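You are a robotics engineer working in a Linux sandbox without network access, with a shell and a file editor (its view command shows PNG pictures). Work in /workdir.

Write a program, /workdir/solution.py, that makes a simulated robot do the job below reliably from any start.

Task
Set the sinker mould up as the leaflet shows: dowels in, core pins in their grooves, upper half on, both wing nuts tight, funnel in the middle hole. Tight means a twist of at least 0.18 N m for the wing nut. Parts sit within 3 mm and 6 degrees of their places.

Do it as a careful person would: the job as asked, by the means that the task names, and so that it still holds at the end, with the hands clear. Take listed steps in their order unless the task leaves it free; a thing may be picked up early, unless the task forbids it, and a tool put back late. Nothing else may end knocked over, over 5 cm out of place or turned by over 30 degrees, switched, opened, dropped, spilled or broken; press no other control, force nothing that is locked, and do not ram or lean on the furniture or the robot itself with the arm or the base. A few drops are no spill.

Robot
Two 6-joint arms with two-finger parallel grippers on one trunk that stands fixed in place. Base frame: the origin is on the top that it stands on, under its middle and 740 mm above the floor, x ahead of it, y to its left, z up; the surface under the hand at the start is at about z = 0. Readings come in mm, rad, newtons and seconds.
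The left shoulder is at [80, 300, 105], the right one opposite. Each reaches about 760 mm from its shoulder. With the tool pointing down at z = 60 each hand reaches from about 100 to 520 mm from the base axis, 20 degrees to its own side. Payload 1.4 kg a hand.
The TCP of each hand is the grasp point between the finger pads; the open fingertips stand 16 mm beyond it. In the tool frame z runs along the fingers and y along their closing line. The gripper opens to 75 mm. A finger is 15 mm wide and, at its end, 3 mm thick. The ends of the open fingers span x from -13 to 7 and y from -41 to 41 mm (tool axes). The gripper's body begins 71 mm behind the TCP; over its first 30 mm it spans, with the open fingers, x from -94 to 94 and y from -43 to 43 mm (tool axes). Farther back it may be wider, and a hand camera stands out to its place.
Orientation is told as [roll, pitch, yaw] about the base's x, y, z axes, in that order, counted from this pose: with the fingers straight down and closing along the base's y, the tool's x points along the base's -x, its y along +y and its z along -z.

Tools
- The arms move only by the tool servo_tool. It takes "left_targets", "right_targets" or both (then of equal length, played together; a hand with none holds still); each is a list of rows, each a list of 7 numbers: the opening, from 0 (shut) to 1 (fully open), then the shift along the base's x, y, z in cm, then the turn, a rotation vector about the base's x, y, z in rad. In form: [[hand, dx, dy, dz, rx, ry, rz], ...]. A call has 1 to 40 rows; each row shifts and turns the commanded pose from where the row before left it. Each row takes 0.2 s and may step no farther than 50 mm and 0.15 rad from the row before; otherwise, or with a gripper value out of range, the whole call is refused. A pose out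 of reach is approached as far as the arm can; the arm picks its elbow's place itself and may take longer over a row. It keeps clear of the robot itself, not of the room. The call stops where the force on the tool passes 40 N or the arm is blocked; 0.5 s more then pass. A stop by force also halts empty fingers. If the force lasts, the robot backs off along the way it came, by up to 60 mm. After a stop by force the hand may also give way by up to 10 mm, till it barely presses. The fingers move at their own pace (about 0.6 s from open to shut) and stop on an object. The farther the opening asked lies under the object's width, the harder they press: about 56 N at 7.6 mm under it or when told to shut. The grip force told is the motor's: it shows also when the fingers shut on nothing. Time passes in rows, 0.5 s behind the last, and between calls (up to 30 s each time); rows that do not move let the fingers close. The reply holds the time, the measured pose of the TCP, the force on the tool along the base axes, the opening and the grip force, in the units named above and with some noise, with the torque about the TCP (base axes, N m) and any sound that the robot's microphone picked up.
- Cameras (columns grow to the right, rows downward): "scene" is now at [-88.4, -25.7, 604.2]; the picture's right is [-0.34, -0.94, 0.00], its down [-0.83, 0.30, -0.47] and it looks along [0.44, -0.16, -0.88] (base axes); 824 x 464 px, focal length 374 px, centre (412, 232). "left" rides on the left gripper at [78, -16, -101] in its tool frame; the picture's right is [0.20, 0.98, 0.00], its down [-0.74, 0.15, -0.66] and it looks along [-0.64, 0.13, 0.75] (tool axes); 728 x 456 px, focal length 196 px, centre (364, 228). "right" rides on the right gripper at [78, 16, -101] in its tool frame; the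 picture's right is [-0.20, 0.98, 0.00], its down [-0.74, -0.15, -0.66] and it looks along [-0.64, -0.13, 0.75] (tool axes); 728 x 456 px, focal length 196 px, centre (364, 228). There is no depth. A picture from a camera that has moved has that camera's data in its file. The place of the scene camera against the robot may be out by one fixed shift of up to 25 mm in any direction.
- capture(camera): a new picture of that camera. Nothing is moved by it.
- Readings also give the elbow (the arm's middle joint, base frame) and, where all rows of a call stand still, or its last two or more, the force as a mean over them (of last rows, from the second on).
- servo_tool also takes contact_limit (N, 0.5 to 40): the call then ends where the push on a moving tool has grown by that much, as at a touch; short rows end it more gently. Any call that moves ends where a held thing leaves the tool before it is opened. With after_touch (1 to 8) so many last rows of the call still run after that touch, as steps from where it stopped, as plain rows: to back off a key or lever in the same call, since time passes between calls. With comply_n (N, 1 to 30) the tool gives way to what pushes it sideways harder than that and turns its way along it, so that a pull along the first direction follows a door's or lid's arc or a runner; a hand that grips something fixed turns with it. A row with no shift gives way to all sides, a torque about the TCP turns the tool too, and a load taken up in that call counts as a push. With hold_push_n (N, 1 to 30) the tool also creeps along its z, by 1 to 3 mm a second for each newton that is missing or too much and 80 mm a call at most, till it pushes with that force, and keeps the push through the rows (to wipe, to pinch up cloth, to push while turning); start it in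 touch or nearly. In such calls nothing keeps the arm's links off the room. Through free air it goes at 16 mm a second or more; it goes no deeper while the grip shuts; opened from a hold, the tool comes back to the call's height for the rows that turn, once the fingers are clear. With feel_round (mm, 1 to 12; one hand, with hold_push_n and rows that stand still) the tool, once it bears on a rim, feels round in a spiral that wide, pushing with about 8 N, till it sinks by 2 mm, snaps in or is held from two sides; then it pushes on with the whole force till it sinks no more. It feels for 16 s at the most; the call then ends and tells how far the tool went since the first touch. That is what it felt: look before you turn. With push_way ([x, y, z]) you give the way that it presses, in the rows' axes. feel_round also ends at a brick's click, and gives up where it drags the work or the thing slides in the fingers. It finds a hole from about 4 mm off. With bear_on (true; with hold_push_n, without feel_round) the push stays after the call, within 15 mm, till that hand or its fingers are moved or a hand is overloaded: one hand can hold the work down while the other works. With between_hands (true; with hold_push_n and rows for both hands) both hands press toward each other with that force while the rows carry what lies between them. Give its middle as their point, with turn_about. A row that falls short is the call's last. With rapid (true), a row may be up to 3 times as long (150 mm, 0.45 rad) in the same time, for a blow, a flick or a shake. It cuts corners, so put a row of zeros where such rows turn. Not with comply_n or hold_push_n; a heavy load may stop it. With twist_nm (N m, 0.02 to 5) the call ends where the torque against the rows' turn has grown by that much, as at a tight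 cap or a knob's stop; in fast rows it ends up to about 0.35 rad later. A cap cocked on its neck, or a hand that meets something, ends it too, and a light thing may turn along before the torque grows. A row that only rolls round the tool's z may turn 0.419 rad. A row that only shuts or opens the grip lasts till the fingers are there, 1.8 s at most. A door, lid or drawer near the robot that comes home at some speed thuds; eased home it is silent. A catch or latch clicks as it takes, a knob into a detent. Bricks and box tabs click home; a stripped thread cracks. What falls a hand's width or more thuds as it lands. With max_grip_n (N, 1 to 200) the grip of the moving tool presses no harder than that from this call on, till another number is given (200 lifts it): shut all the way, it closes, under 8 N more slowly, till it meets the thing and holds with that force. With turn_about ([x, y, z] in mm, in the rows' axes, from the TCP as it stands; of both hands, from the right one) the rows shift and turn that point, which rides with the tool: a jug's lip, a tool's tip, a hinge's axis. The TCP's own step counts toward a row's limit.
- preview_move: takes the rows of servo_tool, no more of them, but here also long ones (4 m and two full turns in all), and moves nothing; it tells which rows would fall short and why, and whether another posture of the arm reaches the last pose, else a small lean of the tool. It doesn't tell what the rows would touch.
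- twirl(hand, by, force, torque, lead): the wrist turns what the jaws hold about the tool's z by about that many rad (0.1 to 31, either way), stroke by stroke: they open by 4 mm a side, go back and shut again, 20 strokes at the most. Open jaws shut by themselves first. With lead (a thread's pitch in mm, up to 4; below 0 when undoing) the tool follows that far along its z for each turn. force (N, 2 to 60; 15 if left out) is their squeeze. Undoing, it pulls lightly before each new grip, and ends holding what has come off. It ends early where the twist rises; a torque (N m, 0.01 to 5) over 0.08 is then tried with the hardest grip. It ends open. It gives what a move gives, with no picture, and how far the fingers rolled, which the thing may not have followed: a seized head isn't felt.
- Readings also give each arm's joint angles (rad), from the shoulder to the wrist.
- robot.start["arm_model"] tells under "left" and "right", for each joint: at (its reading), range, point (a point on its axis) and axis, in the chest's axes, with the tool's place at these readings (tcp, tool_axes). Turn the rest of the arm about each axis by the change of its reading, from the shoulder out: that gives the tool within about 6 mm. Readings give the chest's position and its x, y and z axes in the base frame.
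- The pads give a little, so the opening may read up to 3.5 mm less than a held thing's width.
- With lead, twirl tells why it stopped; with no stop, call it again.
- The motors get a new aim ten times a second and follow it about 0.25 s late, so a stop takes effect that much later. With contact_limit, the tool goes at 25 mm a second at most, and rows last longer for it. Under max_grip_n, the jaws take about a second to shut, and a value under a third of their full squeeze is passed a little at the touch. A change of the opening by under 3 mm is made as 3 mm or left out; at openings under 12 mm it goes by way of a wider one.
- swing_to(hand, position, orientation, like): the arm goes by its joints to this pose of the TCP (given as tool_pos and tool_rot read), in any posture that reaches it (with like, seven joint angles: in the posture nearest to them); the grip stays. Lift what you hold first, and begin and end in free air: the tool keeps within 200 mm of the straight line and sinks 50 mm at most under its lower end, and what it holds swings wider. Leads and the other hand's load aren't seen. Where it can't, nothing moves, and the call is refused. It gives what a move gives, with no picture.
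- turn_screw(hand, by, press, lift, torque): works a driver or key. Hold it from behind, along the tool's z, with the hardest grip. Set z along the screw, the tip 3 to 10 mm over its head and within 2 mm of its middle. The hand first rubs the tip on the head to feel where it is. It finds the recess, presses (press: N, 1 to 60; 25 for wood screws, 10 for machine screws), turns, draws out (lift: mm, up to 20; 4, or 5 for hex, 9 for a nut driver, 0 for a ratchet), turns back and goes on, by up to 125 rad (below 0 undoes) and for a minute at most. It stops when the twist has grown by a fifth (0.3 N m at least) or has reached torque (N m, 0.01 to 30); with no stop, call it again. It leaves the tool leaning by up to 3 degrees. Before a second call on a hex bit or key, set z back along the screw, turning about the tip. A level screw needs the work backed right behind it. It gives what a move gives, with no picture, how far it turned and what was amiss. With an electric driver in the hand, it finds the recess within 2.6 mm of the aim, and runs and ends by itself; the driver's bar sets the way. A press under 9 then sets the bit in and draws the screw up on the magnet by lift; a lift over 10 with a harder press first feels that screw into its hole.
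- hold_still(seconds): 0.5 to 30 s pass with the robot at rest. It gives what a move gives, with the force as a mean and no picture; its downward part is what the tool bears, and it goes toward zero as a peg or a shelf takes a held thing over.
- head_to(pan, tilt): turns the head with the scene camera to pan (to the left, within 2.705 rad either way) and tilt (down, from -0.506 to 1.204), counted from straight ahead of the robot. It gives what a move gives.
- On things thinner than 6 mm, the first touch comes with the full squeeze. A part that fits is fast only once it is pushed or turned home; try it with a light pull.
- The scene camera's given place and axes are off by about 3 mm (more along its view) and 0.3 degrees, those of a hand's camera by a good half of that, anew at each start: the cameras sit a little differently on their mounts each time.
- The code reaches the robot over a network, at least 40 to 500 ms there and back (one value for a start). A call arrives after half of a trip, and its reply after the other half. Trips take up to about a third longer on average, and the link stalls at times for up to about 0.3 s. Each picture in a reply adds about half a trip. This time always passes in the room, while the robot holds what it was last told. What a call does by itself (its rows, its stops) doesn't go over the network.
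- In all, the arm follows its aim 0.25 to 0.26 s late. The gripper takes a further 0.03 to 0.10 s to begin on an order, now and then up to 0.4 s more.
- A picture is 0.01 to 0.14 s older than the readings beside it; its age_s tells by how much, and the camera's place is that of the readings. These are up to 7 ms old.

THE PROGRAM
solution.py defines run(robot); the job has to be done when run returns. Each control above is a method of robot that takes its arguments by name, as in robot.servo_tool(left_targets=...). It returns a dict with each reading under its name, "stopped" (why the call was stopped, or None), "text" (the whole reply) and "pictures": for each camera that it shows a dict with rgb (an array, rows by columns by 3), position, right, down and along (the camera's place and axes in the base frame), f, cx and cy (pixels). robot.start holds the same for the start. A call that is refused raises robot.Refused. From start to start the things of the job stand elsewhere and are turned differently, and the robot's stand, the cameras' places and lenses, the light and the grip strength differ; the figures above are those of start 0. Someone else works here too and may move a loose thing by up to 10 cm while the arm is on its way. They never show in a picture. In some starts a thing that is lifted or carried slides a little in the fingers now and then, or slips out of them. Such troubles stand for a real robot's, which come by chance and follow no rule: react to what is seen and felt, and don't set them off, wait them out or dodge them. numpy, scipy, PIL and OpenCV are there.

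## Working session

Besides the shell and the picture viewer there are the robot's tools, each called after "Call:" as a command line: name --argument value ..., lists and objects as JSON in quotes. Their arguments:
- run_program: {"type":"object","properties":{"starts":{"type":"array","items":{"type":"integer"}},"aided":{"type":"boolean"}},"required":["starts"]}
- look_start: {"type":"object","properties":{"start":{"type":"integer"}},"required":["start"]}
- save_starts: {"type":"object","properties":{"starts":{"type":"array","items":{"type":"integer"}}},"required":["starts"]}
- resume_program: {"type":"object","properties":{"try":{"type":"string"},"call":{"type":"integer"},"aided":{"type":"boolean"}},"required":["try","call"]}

Start 0 reads:
t: 0.0
left_tool_pos: [398.9, 296.6, 112.0]
left_tool_rot: [-0.005, 0.012, 0.002]
left_contact_force: [0.2, 0.6, -0.7]
left_torque: [0.0, -0.04, 0.0]
left_finger_gap: 74.9
left_grip_force: 0.1
left_joint angles: [0.007, 0.445, 0.0, 1.333, 1.375, 1.566, 0.009]
left_elbow: [193.8, 299.3, 343.1]
right_tool_pos: [399.2, -296.6, 118.8]
right_tool_rot: [0.005, 0.03, -0.002]
right_contact_force: [-0.2, -0.3, 0.1]
right_torque: [0.03, 0.0, 0.01]
right_finger_gap: 74.9
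right_grip_force: 0.0
right_joint angles: [0.007, 0.466, 0.0, 1.279, 1.426, 1.566, 0.007]
right_elbow: [198.0, -299.1, 341.0]
chest position: [-0.1, -0.1, 105.0]
chest axes: [[1.0, 0.0, 0.0], [0.0, 1.0, 0.0], [0.0, 0.0, 1.0]]
head pan, tilt: [-0.346, 1.082]
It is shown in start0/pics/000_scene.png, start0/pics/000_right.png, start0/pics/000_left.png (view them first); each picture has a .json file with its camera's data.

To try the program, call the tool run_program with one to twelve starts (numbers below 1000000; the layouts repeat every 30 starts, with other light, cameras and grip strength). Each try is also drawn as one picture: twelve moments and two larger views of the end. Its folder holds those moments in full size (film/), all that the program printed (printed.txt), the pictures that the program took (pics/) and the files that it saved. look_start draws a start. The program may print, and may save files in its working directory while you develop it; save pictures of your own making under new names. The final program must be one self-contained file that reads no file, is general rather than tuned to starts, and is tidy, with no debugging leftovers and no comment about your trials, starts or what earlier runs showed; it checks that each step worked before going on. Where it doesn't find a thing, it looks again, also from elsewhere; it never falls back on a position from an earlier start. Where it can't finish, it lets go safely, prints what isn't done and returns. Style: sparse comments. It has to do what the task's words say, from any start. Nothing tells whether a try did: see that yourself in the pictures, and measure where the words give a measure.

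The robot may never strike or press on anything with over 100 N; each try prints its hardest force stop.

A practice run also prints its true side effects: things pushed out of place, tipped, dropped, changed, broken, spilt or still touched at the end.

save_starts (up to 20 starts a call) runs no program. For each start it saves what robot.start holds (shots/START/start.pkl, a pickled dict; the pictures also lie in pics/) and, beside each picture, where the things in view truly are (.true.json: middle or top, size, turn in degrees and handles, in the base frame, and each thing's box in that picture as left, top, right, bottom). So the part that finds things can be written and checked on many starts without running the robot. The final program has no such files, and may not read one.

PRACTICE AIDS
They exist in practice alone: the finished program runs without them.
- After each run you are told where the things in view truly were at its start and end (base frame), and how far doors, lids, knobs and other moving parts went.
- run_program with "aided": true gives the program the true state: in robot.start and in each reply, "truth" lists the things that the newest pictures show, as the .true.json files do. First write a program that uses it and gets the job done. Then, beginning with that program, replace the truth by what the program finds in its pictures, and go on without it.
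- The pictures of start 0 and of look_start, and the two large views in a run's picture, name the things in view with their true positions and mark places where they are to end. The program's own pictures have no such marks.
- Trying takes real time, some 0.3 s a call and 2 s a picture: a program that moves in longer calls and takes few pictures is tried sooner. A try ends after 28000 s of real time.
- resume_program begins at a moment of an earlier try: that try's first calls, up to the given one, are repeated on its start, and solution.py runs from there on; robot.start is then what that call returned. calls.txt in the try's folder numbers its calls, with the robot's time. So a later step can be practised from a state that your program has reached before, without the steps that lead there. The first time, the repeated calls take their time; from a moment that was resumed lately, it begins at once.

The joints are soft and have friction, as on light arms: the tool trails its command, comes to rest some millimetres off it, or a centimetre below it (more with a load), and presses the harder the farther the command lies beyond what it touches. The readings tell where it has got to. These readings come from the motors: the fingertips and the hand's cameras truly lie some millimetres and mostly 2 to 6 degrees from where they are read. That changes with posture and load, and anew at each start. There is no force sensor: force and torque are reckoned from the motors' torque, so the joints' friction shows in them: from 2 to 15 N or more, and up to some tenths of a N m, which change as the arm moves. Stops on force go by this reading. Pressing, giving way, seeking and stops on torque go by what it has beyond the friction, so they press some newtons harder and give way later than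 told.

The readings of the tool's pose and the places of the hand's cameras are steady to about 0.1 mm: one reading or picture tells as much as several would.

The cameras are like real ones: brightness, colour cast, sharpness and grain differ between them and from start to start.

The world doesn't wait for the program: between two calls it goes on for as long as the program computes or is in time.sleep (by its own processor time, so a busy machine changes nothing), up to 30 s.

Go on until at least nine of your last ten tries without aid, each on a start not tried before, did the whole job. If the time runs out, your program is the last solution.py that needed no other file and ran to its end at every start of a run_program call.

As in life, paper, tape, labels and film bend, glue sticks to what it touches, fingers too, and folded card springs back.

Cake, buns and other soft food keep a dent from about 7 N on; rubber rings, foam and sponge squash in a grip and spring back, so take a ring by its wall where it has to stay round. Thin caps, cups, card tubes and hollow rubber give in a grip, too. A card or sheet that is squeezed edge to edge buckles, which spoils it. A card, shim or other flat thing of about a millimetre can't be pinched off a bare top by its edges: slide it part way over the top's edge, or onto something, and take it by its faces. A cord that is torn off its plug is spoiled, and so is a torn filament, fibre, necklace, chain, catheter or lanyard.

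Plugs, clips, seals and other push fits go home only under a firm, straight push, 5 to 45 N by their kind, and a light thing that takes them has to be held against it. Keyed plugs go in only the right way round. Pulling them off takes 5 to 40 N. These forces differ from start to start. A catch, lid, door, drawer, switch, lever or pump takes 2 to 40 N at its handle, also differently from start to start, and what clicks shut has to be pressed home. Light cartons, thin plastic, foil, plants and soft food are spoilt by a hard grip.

```bash
cd /workdir; ls -laR . | head -50; cat start0/pics/*.json; nproc; free -g; python3 -c "import cv2, numpy, scipy; print(cv2.__version__, numpy.__version__, scipy.__version__)"
```

```text
.:
total 16
drwxr-xr-x  4 agent agent 4096 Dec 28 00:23 .
drwxr-xr-x 22 root  root  4096 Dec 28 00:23 ..
drwxr-xr-x  2 agent agent 4096 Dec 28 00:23 pics
drwxr-xr-x  3 agent agent 4096 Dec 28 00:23 start0

./pics:
total 8
drwxr-xr-x 2 agent agent 4096 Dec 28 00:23 .
drwxr-xr-x 4 agent agent 4096 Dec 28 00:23 ..

./start0:
total 12
drwxr-xr-x 3 agent agent 4096 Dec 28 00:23 .
drwxr-xr-x 4 agent agent 4096 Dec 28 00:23 ..
drwxr-xr-x 2 agent agent 4096 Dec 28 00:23 pics

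./start0/pics:
total 1320
drwxr-xr-x 2 agent agent   4096 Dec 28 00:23 .
drwxr-xr-x 3 agent agent   4096 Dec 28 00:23 ..
-rw-r--r-- 1 agent agent    193 Jan  1  1970 000_left.json
-rw-r--r-- 1 agent agent 427301 Jan  1  1970 000_left.png
-rw-r--r-- 1 agent agent    198 Jan  1  1970 000_right.json
-rw-r--r-- 1 agent agent 401376 Jan  1  1970 000_right.png
-rw-r--r-- 1 agent agent    194 Jan  1  1970 000_scene.json
-rw-r--r-- 1 agent agent 498897 Jan  1  1970 000_scene.png
{"position": [321.8, 281.4, 214.3], "right": [-0.2041, 0.9789, -0.0018], "down": [0.7467, 0.157, 0.6463], "along": [0.633, 0.1306, -0.763], "f": 195.8, "cx": 364.0, "cy": 228.0, "age_s": 0.027}{"position": [324.2, -281.0, 222.1], "right": [0.2044, 0.9789, -0.0011], "down": [0.7578, -0.1574, 0.6333], "along": [0.6197, -0.1302, -0.7739], "f": 195.8, "cx": 364.0, "cy": 228.0, "age_s": 0.014}{"position": [-88.4, -25.7, 604.2], "right": [-0.3384, -0.941, 0.0], "down": [-0.8309, 0.2988, -0.4694], "along": [0.4417, -0.1588, -0.883], "f": 374.5, "cx": 412.0, "cy": 232.0, "age_s": 0.034}2
               total        used        free      shared  buff/cache   available
Mem:               3           0           3           0           0           3
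Swap:              0           0           0
4.12.0 2.3.5 1.16.1
```

View /workdir/start0/pics/000_scene.png

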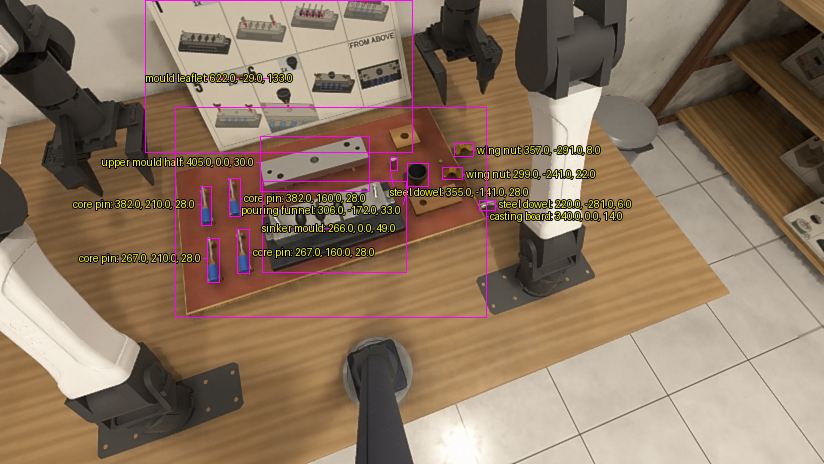

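View /workdir/start0/pics/000_right.png

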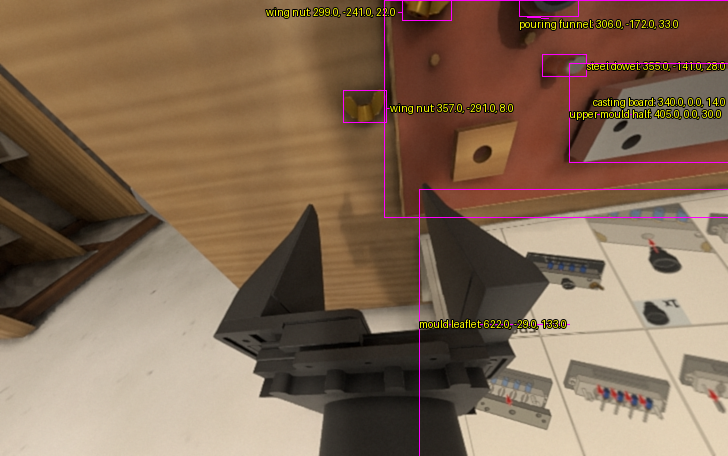

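View /workdir/start0/pics/000_left.png

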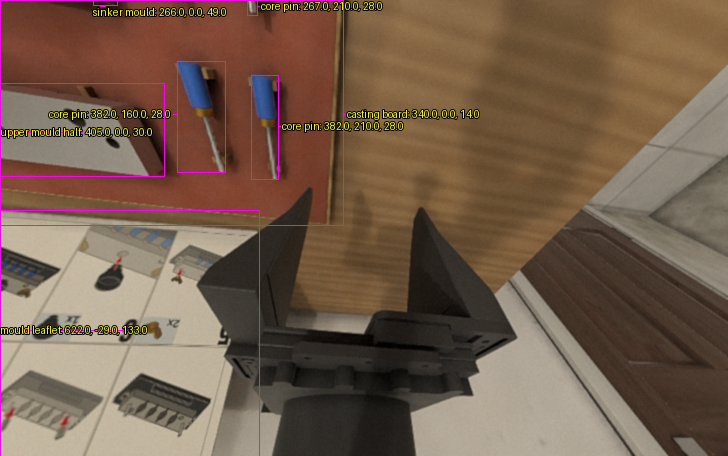

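Call:
save_starts --starts '[0,1,2,3,4,5,6,7,8,9,10,11,12,13,14,15,16,17,18,19]'

```text
shots/0: start.pkl, pics/000_scene.true.json, pics/000_right.true.json, pics/000_left.true.json
shots/1: start.pkl, pics/000_scene.true.json, pics/000_right.true.json, pics/000_left.true.json
shots/2: start.pkl, pics/000_scene.true.json, pics/000_right.true.json, pics/000_left.true.json
shots/3: start.pkl, pics/000_scene.true.json, pics/000_right.true.json, pics/000_left.true.json
shots/4: start.pkl, pics/000_scene.true.json, pics/000_right.true.json, pics/000_left.true.json
shots/5: start.pkl, pics/000_scene.true.json, pics/000_right.true.json, pics/000_left.true.json
shots/6: start.pkl, pics/000_scene.true.json, pics/000_right.true.json, pics/000_left.true.json
shots/7: start.pkl, pics/000_scene.true.json, pics/000_right.true.json, pics/000_left.true.json
shots/8: start.pkl, pics/000_scene.true.json, pics/000_right.true.json, pics/000_left.true.json
shots/9: start.pkl, pics/000_scene.true.json, pics/000_right.true.json, pics/000_left.true.json
shots/10: start.pkl, pics/000_scene.true.json, pics/000_right.true.json, pics/000_left.true.json
shots/11: start.pkl, pics/000_scene.true.json, pics/000_right.true.json, pics/000_left.true.json
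shots/12: start.pkl, pics/000_scene.true.json, pics/000_right.true.json, pics/000_left.true.json
shots/13: start.pkl, pics/000_scene.true.json, pics/000_right.true.json, pics/000_left.true.json
shots/14: start.pkl, pics/000_scene.true.json, pics/000_right.true.json, pics/000_left.true.json
shots/15: start.pkl, pics/000_scene.true.json, pics/000_right.true.json, pics/000_left.true.json
shots/16: start.pkl, pics/000_scene.true.json, pics/000_right.true.json, pics/000_left.true.json
shots/17: start.pkl, pics/000_scene.true.json, pics/000_right.true.json, pics/000_left.true.json
shots/18: start.pkl, pics/000_scene.true.json, pics/000_right.true.json, pics/000_left.true.json
shots/19: start.pkl, pics/000_scene.true.json, pics/000_right.true.json, pics/000_left.true.json
```

Call:
look_start --start 1

```text
t: 0.0
left_tool_pos: [396.5, 296.9, 111.0]
left_tool_rot: [-0.005, 0.023, 0.002]
left_contact_force: [-0.2, -0.4, -0.5]
left_torque: [0.0, 0.02, 0.02]
left_finger_gap: 75.1
left_grip_force: 0.1
left_joint angles: [0.005, 0.447, 0.0, 1.337, 1.382, 1.566, 0.007]
left_elbow: [193.9, 298.9, 343.1]
right_tool_pos: [400.3, -296.3, 116.9]
right_tool_rot: [0.005, 0.024, -0.002]
right_contact_force: [-0.3, 0.6, -0.1]
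right_torque: [-0.01, -0.03, -0.01]
right_finger_gap: 75.1
right_grip_force: 0.1
right_joint angles: [0.007, 0.464, 0.0, 1.288, 1.414, 1.566, 0.009]
right_elbow: [198.0, -298.9, 340.9]
chest position: [0.1, -0.0, 105.0]
chest axes: [[1.0, 0.0, 0.0], [0.0, 1.0, 0.0], [0.0, 0.0, 1.0]]
head pan, tilt: [0.155, 1.107]
pictures: runs/002_start1/pics/000_scene.png, runs/002_start1/pics/000_right.png, runs/002_start1/pics/000_left.png
```

```bash
cd /workdir; cat shots/0/pics/000_scene.true.json; echo; python3 -c "
import pickle
d=pickle.load(open('shots/0/start.pkl','rb'))
for k,v in d.items():
    if k=='pictures':
        for c,p in v.items(): print(c,{a:(b if a!='rgb' else b.shape) for a,b in p.items()})
    else: print(k,repr(v))
"
```

```text
{"time_s": 0.0, "things": [{"name": "core pin", "centre": [267.0, 210.0, 28.0], "size": [14.0, 14.0, 83.0], "yaw": -90.0, "tilt": 90, "foot_top_z": [21.0, 35.0], "box": [207, 238, 219, 282]}, {"name": "core pin", "centre": [267.0, 160.0, 28.0], "size": [14.0, 14.0, 83.0], "yaw": -90.0, "tilt": 90, "foot_top_z": [21.0, 35.0], "box": [237, 229, 249, 273]}, {"name": "core pin", "centre": [382.0, 210.0, 28.0], "size": [14.0, 14.0, 83.0], "yaw": -90.0, "tilt": 90, "foot_top_z": [21.0, 35.0], "box": [201, 186, 211, 225]}, {"name": "core pin", "centre": [382.0, 160.0, 28.0], "size": [14.0, 14.0, 83.0], "yaw": -90.0, "tilt": 90, "foot_top_z": [21.0, 35.0], "box": [229, 178, 240, 216]}, {"name": "steel dowel", "centre": [355.0, -141.0, 28.0], "size": [12.0, 12.0, 28.0], "yaw": 32.0, "tilt": 0, "foot_top_z": [14.0, 42.0], "box": [390, 157, 397, 170]}, {"name": "steel dowel", "centre": [220.0, -281.0, 6.0], "size": [12.0, 12.0, 28.0], "yaw": 180.0, "tilt": 90, "foot_top_z": [-2.0, 14.0], "box": [479, 200, 495, 210]}, {"name": "upper mould half",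 "centre": [405.0, 0.0, 30.0], "size": [198.0, 56.0, 18.0], "yaw": -90.0, "tilt": 0, "foot_top_z": [21.0, 39.0], "box": [260, 136, 369, 191]}, {"name": "pouring funnel", "centre": [306.0, -172.0, 33.0], "size": [38.0, 38.0, 38.0], "yaw": 29.0, "tilt": 0, "foot_top_z": [14.0, 52.0], "box": [407, 163, 428, 186]}, {"name": "wing nut", "centre": [357.0, -291.0, 8.0], "size": [39.0, 16.0, 21.0], "yaw": -91.0, "tilt": 90, "foot_top_z": [0.0, 16.0], "box": [454, 143, 473, 156]}, {"name": "wing nut", "centre": [299.0, -241.0, 22.0], "size": [39.0, 16.0, 21.0], "yaw": -115.0, "tilt": 90, "foot_top_z": [14.0, 30.0], "box": [442, 167, 462, 179]}, {"name": "casting board", "centre": [340.0, 0.0, 14.0], "size": [530.0, 300.0, 28.0], "yaw": -90.0, "tilt": 0, "foot_top_z": [0.0, 28.0], "box": [175, 107, 486, 317]}, {"name": "sinker mould", "centre": [266.0, 0.0, 49.0], "size": [236.0, 104.0, 70.0], "yaw": -90.0, "tilt": 0, "foot_top_z": [14.0, 84.0], "box": [262, 181, 406, 272]}, {"name": "mould leaflet", "centre": [622.0, -29.0, 133.0], "size": [420.0, 193.0, 265.0], "yaw": -88.0, "tilt": 0, "foot_top_z": [0.0, 265.0], "box": [145, 0, 412, 152]}]}
stopped None
text 't: 0.0\nleft_tool_pos: [398.9, 296.6, 112.0]\nleft_tool_rot: [-0.005, 0.012, 0.002]\nleft_contact_force: [0.2, 0.6, -0.7]\nleft_torque: [0.0, -0.04, 0.0]\nleft_finger_gap: 74.9\nleft_grip_force: 0.1\nleft_joint angles: [0.007, 0.445, 0.0, 1.333, 1.375, 1.566, 0.009]\nleft_elbow: [193.8, 299.3, 343.1]\nright_tool_pos: [399.2, -296.6, 118.8]\nright_tool_rot: [0.005, 0.03, -0.002]\nright_contact_force: [-0.2, -0.3, 0.1]\nright_torque: [0.03, 0.0, 0.01]\nright_finger_gap: 74.9\nright_grip_force: 0.0\nright_joint angles: [0.007, 0.466, 0.0, 1.279, 1.426, 1.566, 0.007]\nright_elbow: [198.0, -299.1, 341.0]\nchest position: [-0.1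, -0.1, 105.0]\nchest axes: [[1.0, 0.0, 0.0], [0.0, 1.0, 0.0], [0.0, 0.0, 1.0]]\nhead pan, tilt: [-0.346, 1.082]'
t 0.0
left_tool_pos [398.9, 296.6, 112.0]
left_tool_rot [-0.005, 0.012, 0.002]
left_contact_force [0.2, 0.6, -0.7]
left_torque [0.0, -0.04, 0.0]
left_finger_gap 74.9
left_grip_force 0.1
left_joint angles [0.007, 0.445, 0.0, 1.333, 1.375, 1.566, 0.009]
left_elbow [193.8, 299.3, 343.1]
right_tool_pos [399.2, -296.6, 118.8]
right_tool_rot [0.005, 0.03, -0.002]
right_contact_force [-0.2, -0.3, 0.1]
right_torque [0.03, 0.0, 0.01]
right_finger_gap 74.9
right_grip_force 0.0
right_joint angles [0.007, 0.466, 0.0, 1.279, 1.426, 1.566, 0.007]
right_elbow [198.0, -299.1, 341.0]
chest position [-0.1, -0.1, 105.0]
chest axes [[1.0, 0.0, 0.0], [0.0, 1.0, 0.0], [0.0, 0.0, 1.0]]
head pan, tilt [-0.346, 1.082]
scene {'position': array([-88.4, -25.7, 604.2]), 'right': array([-0.3384, -0.941 ,  0.    ]), 'down': array([-0.8309,  0.2988, -0.4694]), 'along': array([ 0.4417, -0.1588, -0.883 ]), 'f': 374.5, 'cx': 412.0, 'cy': 232.0, 'age_s': 0.034, 'rgb': (464, 824, 3)}
right {'position': array([ 324.2, -281. ,  222.1]), 'right': array([ 0.2044,  0.9789, -0.0011]), 'down': array([ 0.7578, -0.1574,  0.6333]), 'along': array([ 0.6197, -0.1302, -0.7739]), 'f': 195.8, 'cx': 364.0, 'cy': 228.0, 'age_s': 0.014, 'rgb': (456, 728, 3)}
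left {'position': array([321.8, 281.4, 214.3]), 'right': array([-0.2041,  0.9789, -0.0018]), 'down': array([0.7467, 0.157 , 0.6463]), 'along': array([ 0.633 ,  0.1306, -0.763 ]), 'f': 195.8, 'cx': 364.0, 'cy': 228.0, 'age_s': 0.027, 'rgb': (456, 728, 3)}
arm_model {'left': {'at': [0.00681, 0.44488, 0.0, 1.33326, 1.37584, 1.56556, 0.0082], 'range': [[-2.58309, 3.01942], [-1.53589, 2.05949], [0.0, 0.0], [0.03491, 3.05433], [-1.53589, 1.53589], [0.03491, 3.10669], [-2.05949, 2.05949]], 'point': [[60.0, 300.0, -40.9], [80.0, 299.8, 0.0], [80.0, 299.8, 0.0], [193.6, 299.1, 238.3], [445.7, 297.4, 246.6], [484.3, 297.1, 172.2], [444.4, 297.2, 137.3]], 'axis': [[0.0, 0.0, -1.0], [0.0068, 1.0, 0.0], [0.0, 0.0, 0.0], [0.0068, 1.0, 0.0], [0.0068, 1.0, 0.0], [0.9999, -0.0068, -0.0122], [0.0123, 0.0051, 0.9999]], 'slides': [False, False, False, False, False, False, False], 'tcp': [398.8, 296.5, 6.9], 'tool_axes': [[-0.9999, -0.0013, 0.0123], [-0.0014, 1.0, -0.0051], [-0.0123, -0.0051, -0.9999]]}, 'right': {'at': [0.00628, 0.46513, 0.0, 1.2795, 1.42646, 1.56573, 0.0075], 'range': [[-2.58309, 3.01942], [-1.53589, 2.05949], [0.0, 0.0], [0.03491, 3.05433], [-1.53589, 1.53589], [0.03491, 3.10669], [-2.05949, 2.05949]], 'point': [[60.0, -300.0, -40.9], [80.0, -299.9, 0.0], [80.0, -299.9, 0.0], [198.4, -299.1, 236.0], [450.1, -297.5, 252.7], [487.4, -297.3, 177.5], [446.9, -297.4, 143.4]], 'axis': [[0.0, 0.0, 1.0], [-0.0062, 1.0, 0.0], [0.0, 0.0, 0.0], [-0.0062, 1.0, 0.0], [-0.0062, 1.0, 0.0], [-0.9995, -0.0062, 0.0295], [-0.0295, 0.0048, -0.9996]], 'slides': [False, False, False, False, False, False, False], 'tcp': [399.0, -296.7, 13.8], 'tool_axes': [[-0.9996, 0.0013, 0.0296], [0.0015, 1.0, 0.0048], [-0.0295, 0.0048, -0.9996]]}}
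```

View /workdir/runs/002_start1/pics/000_scene.png

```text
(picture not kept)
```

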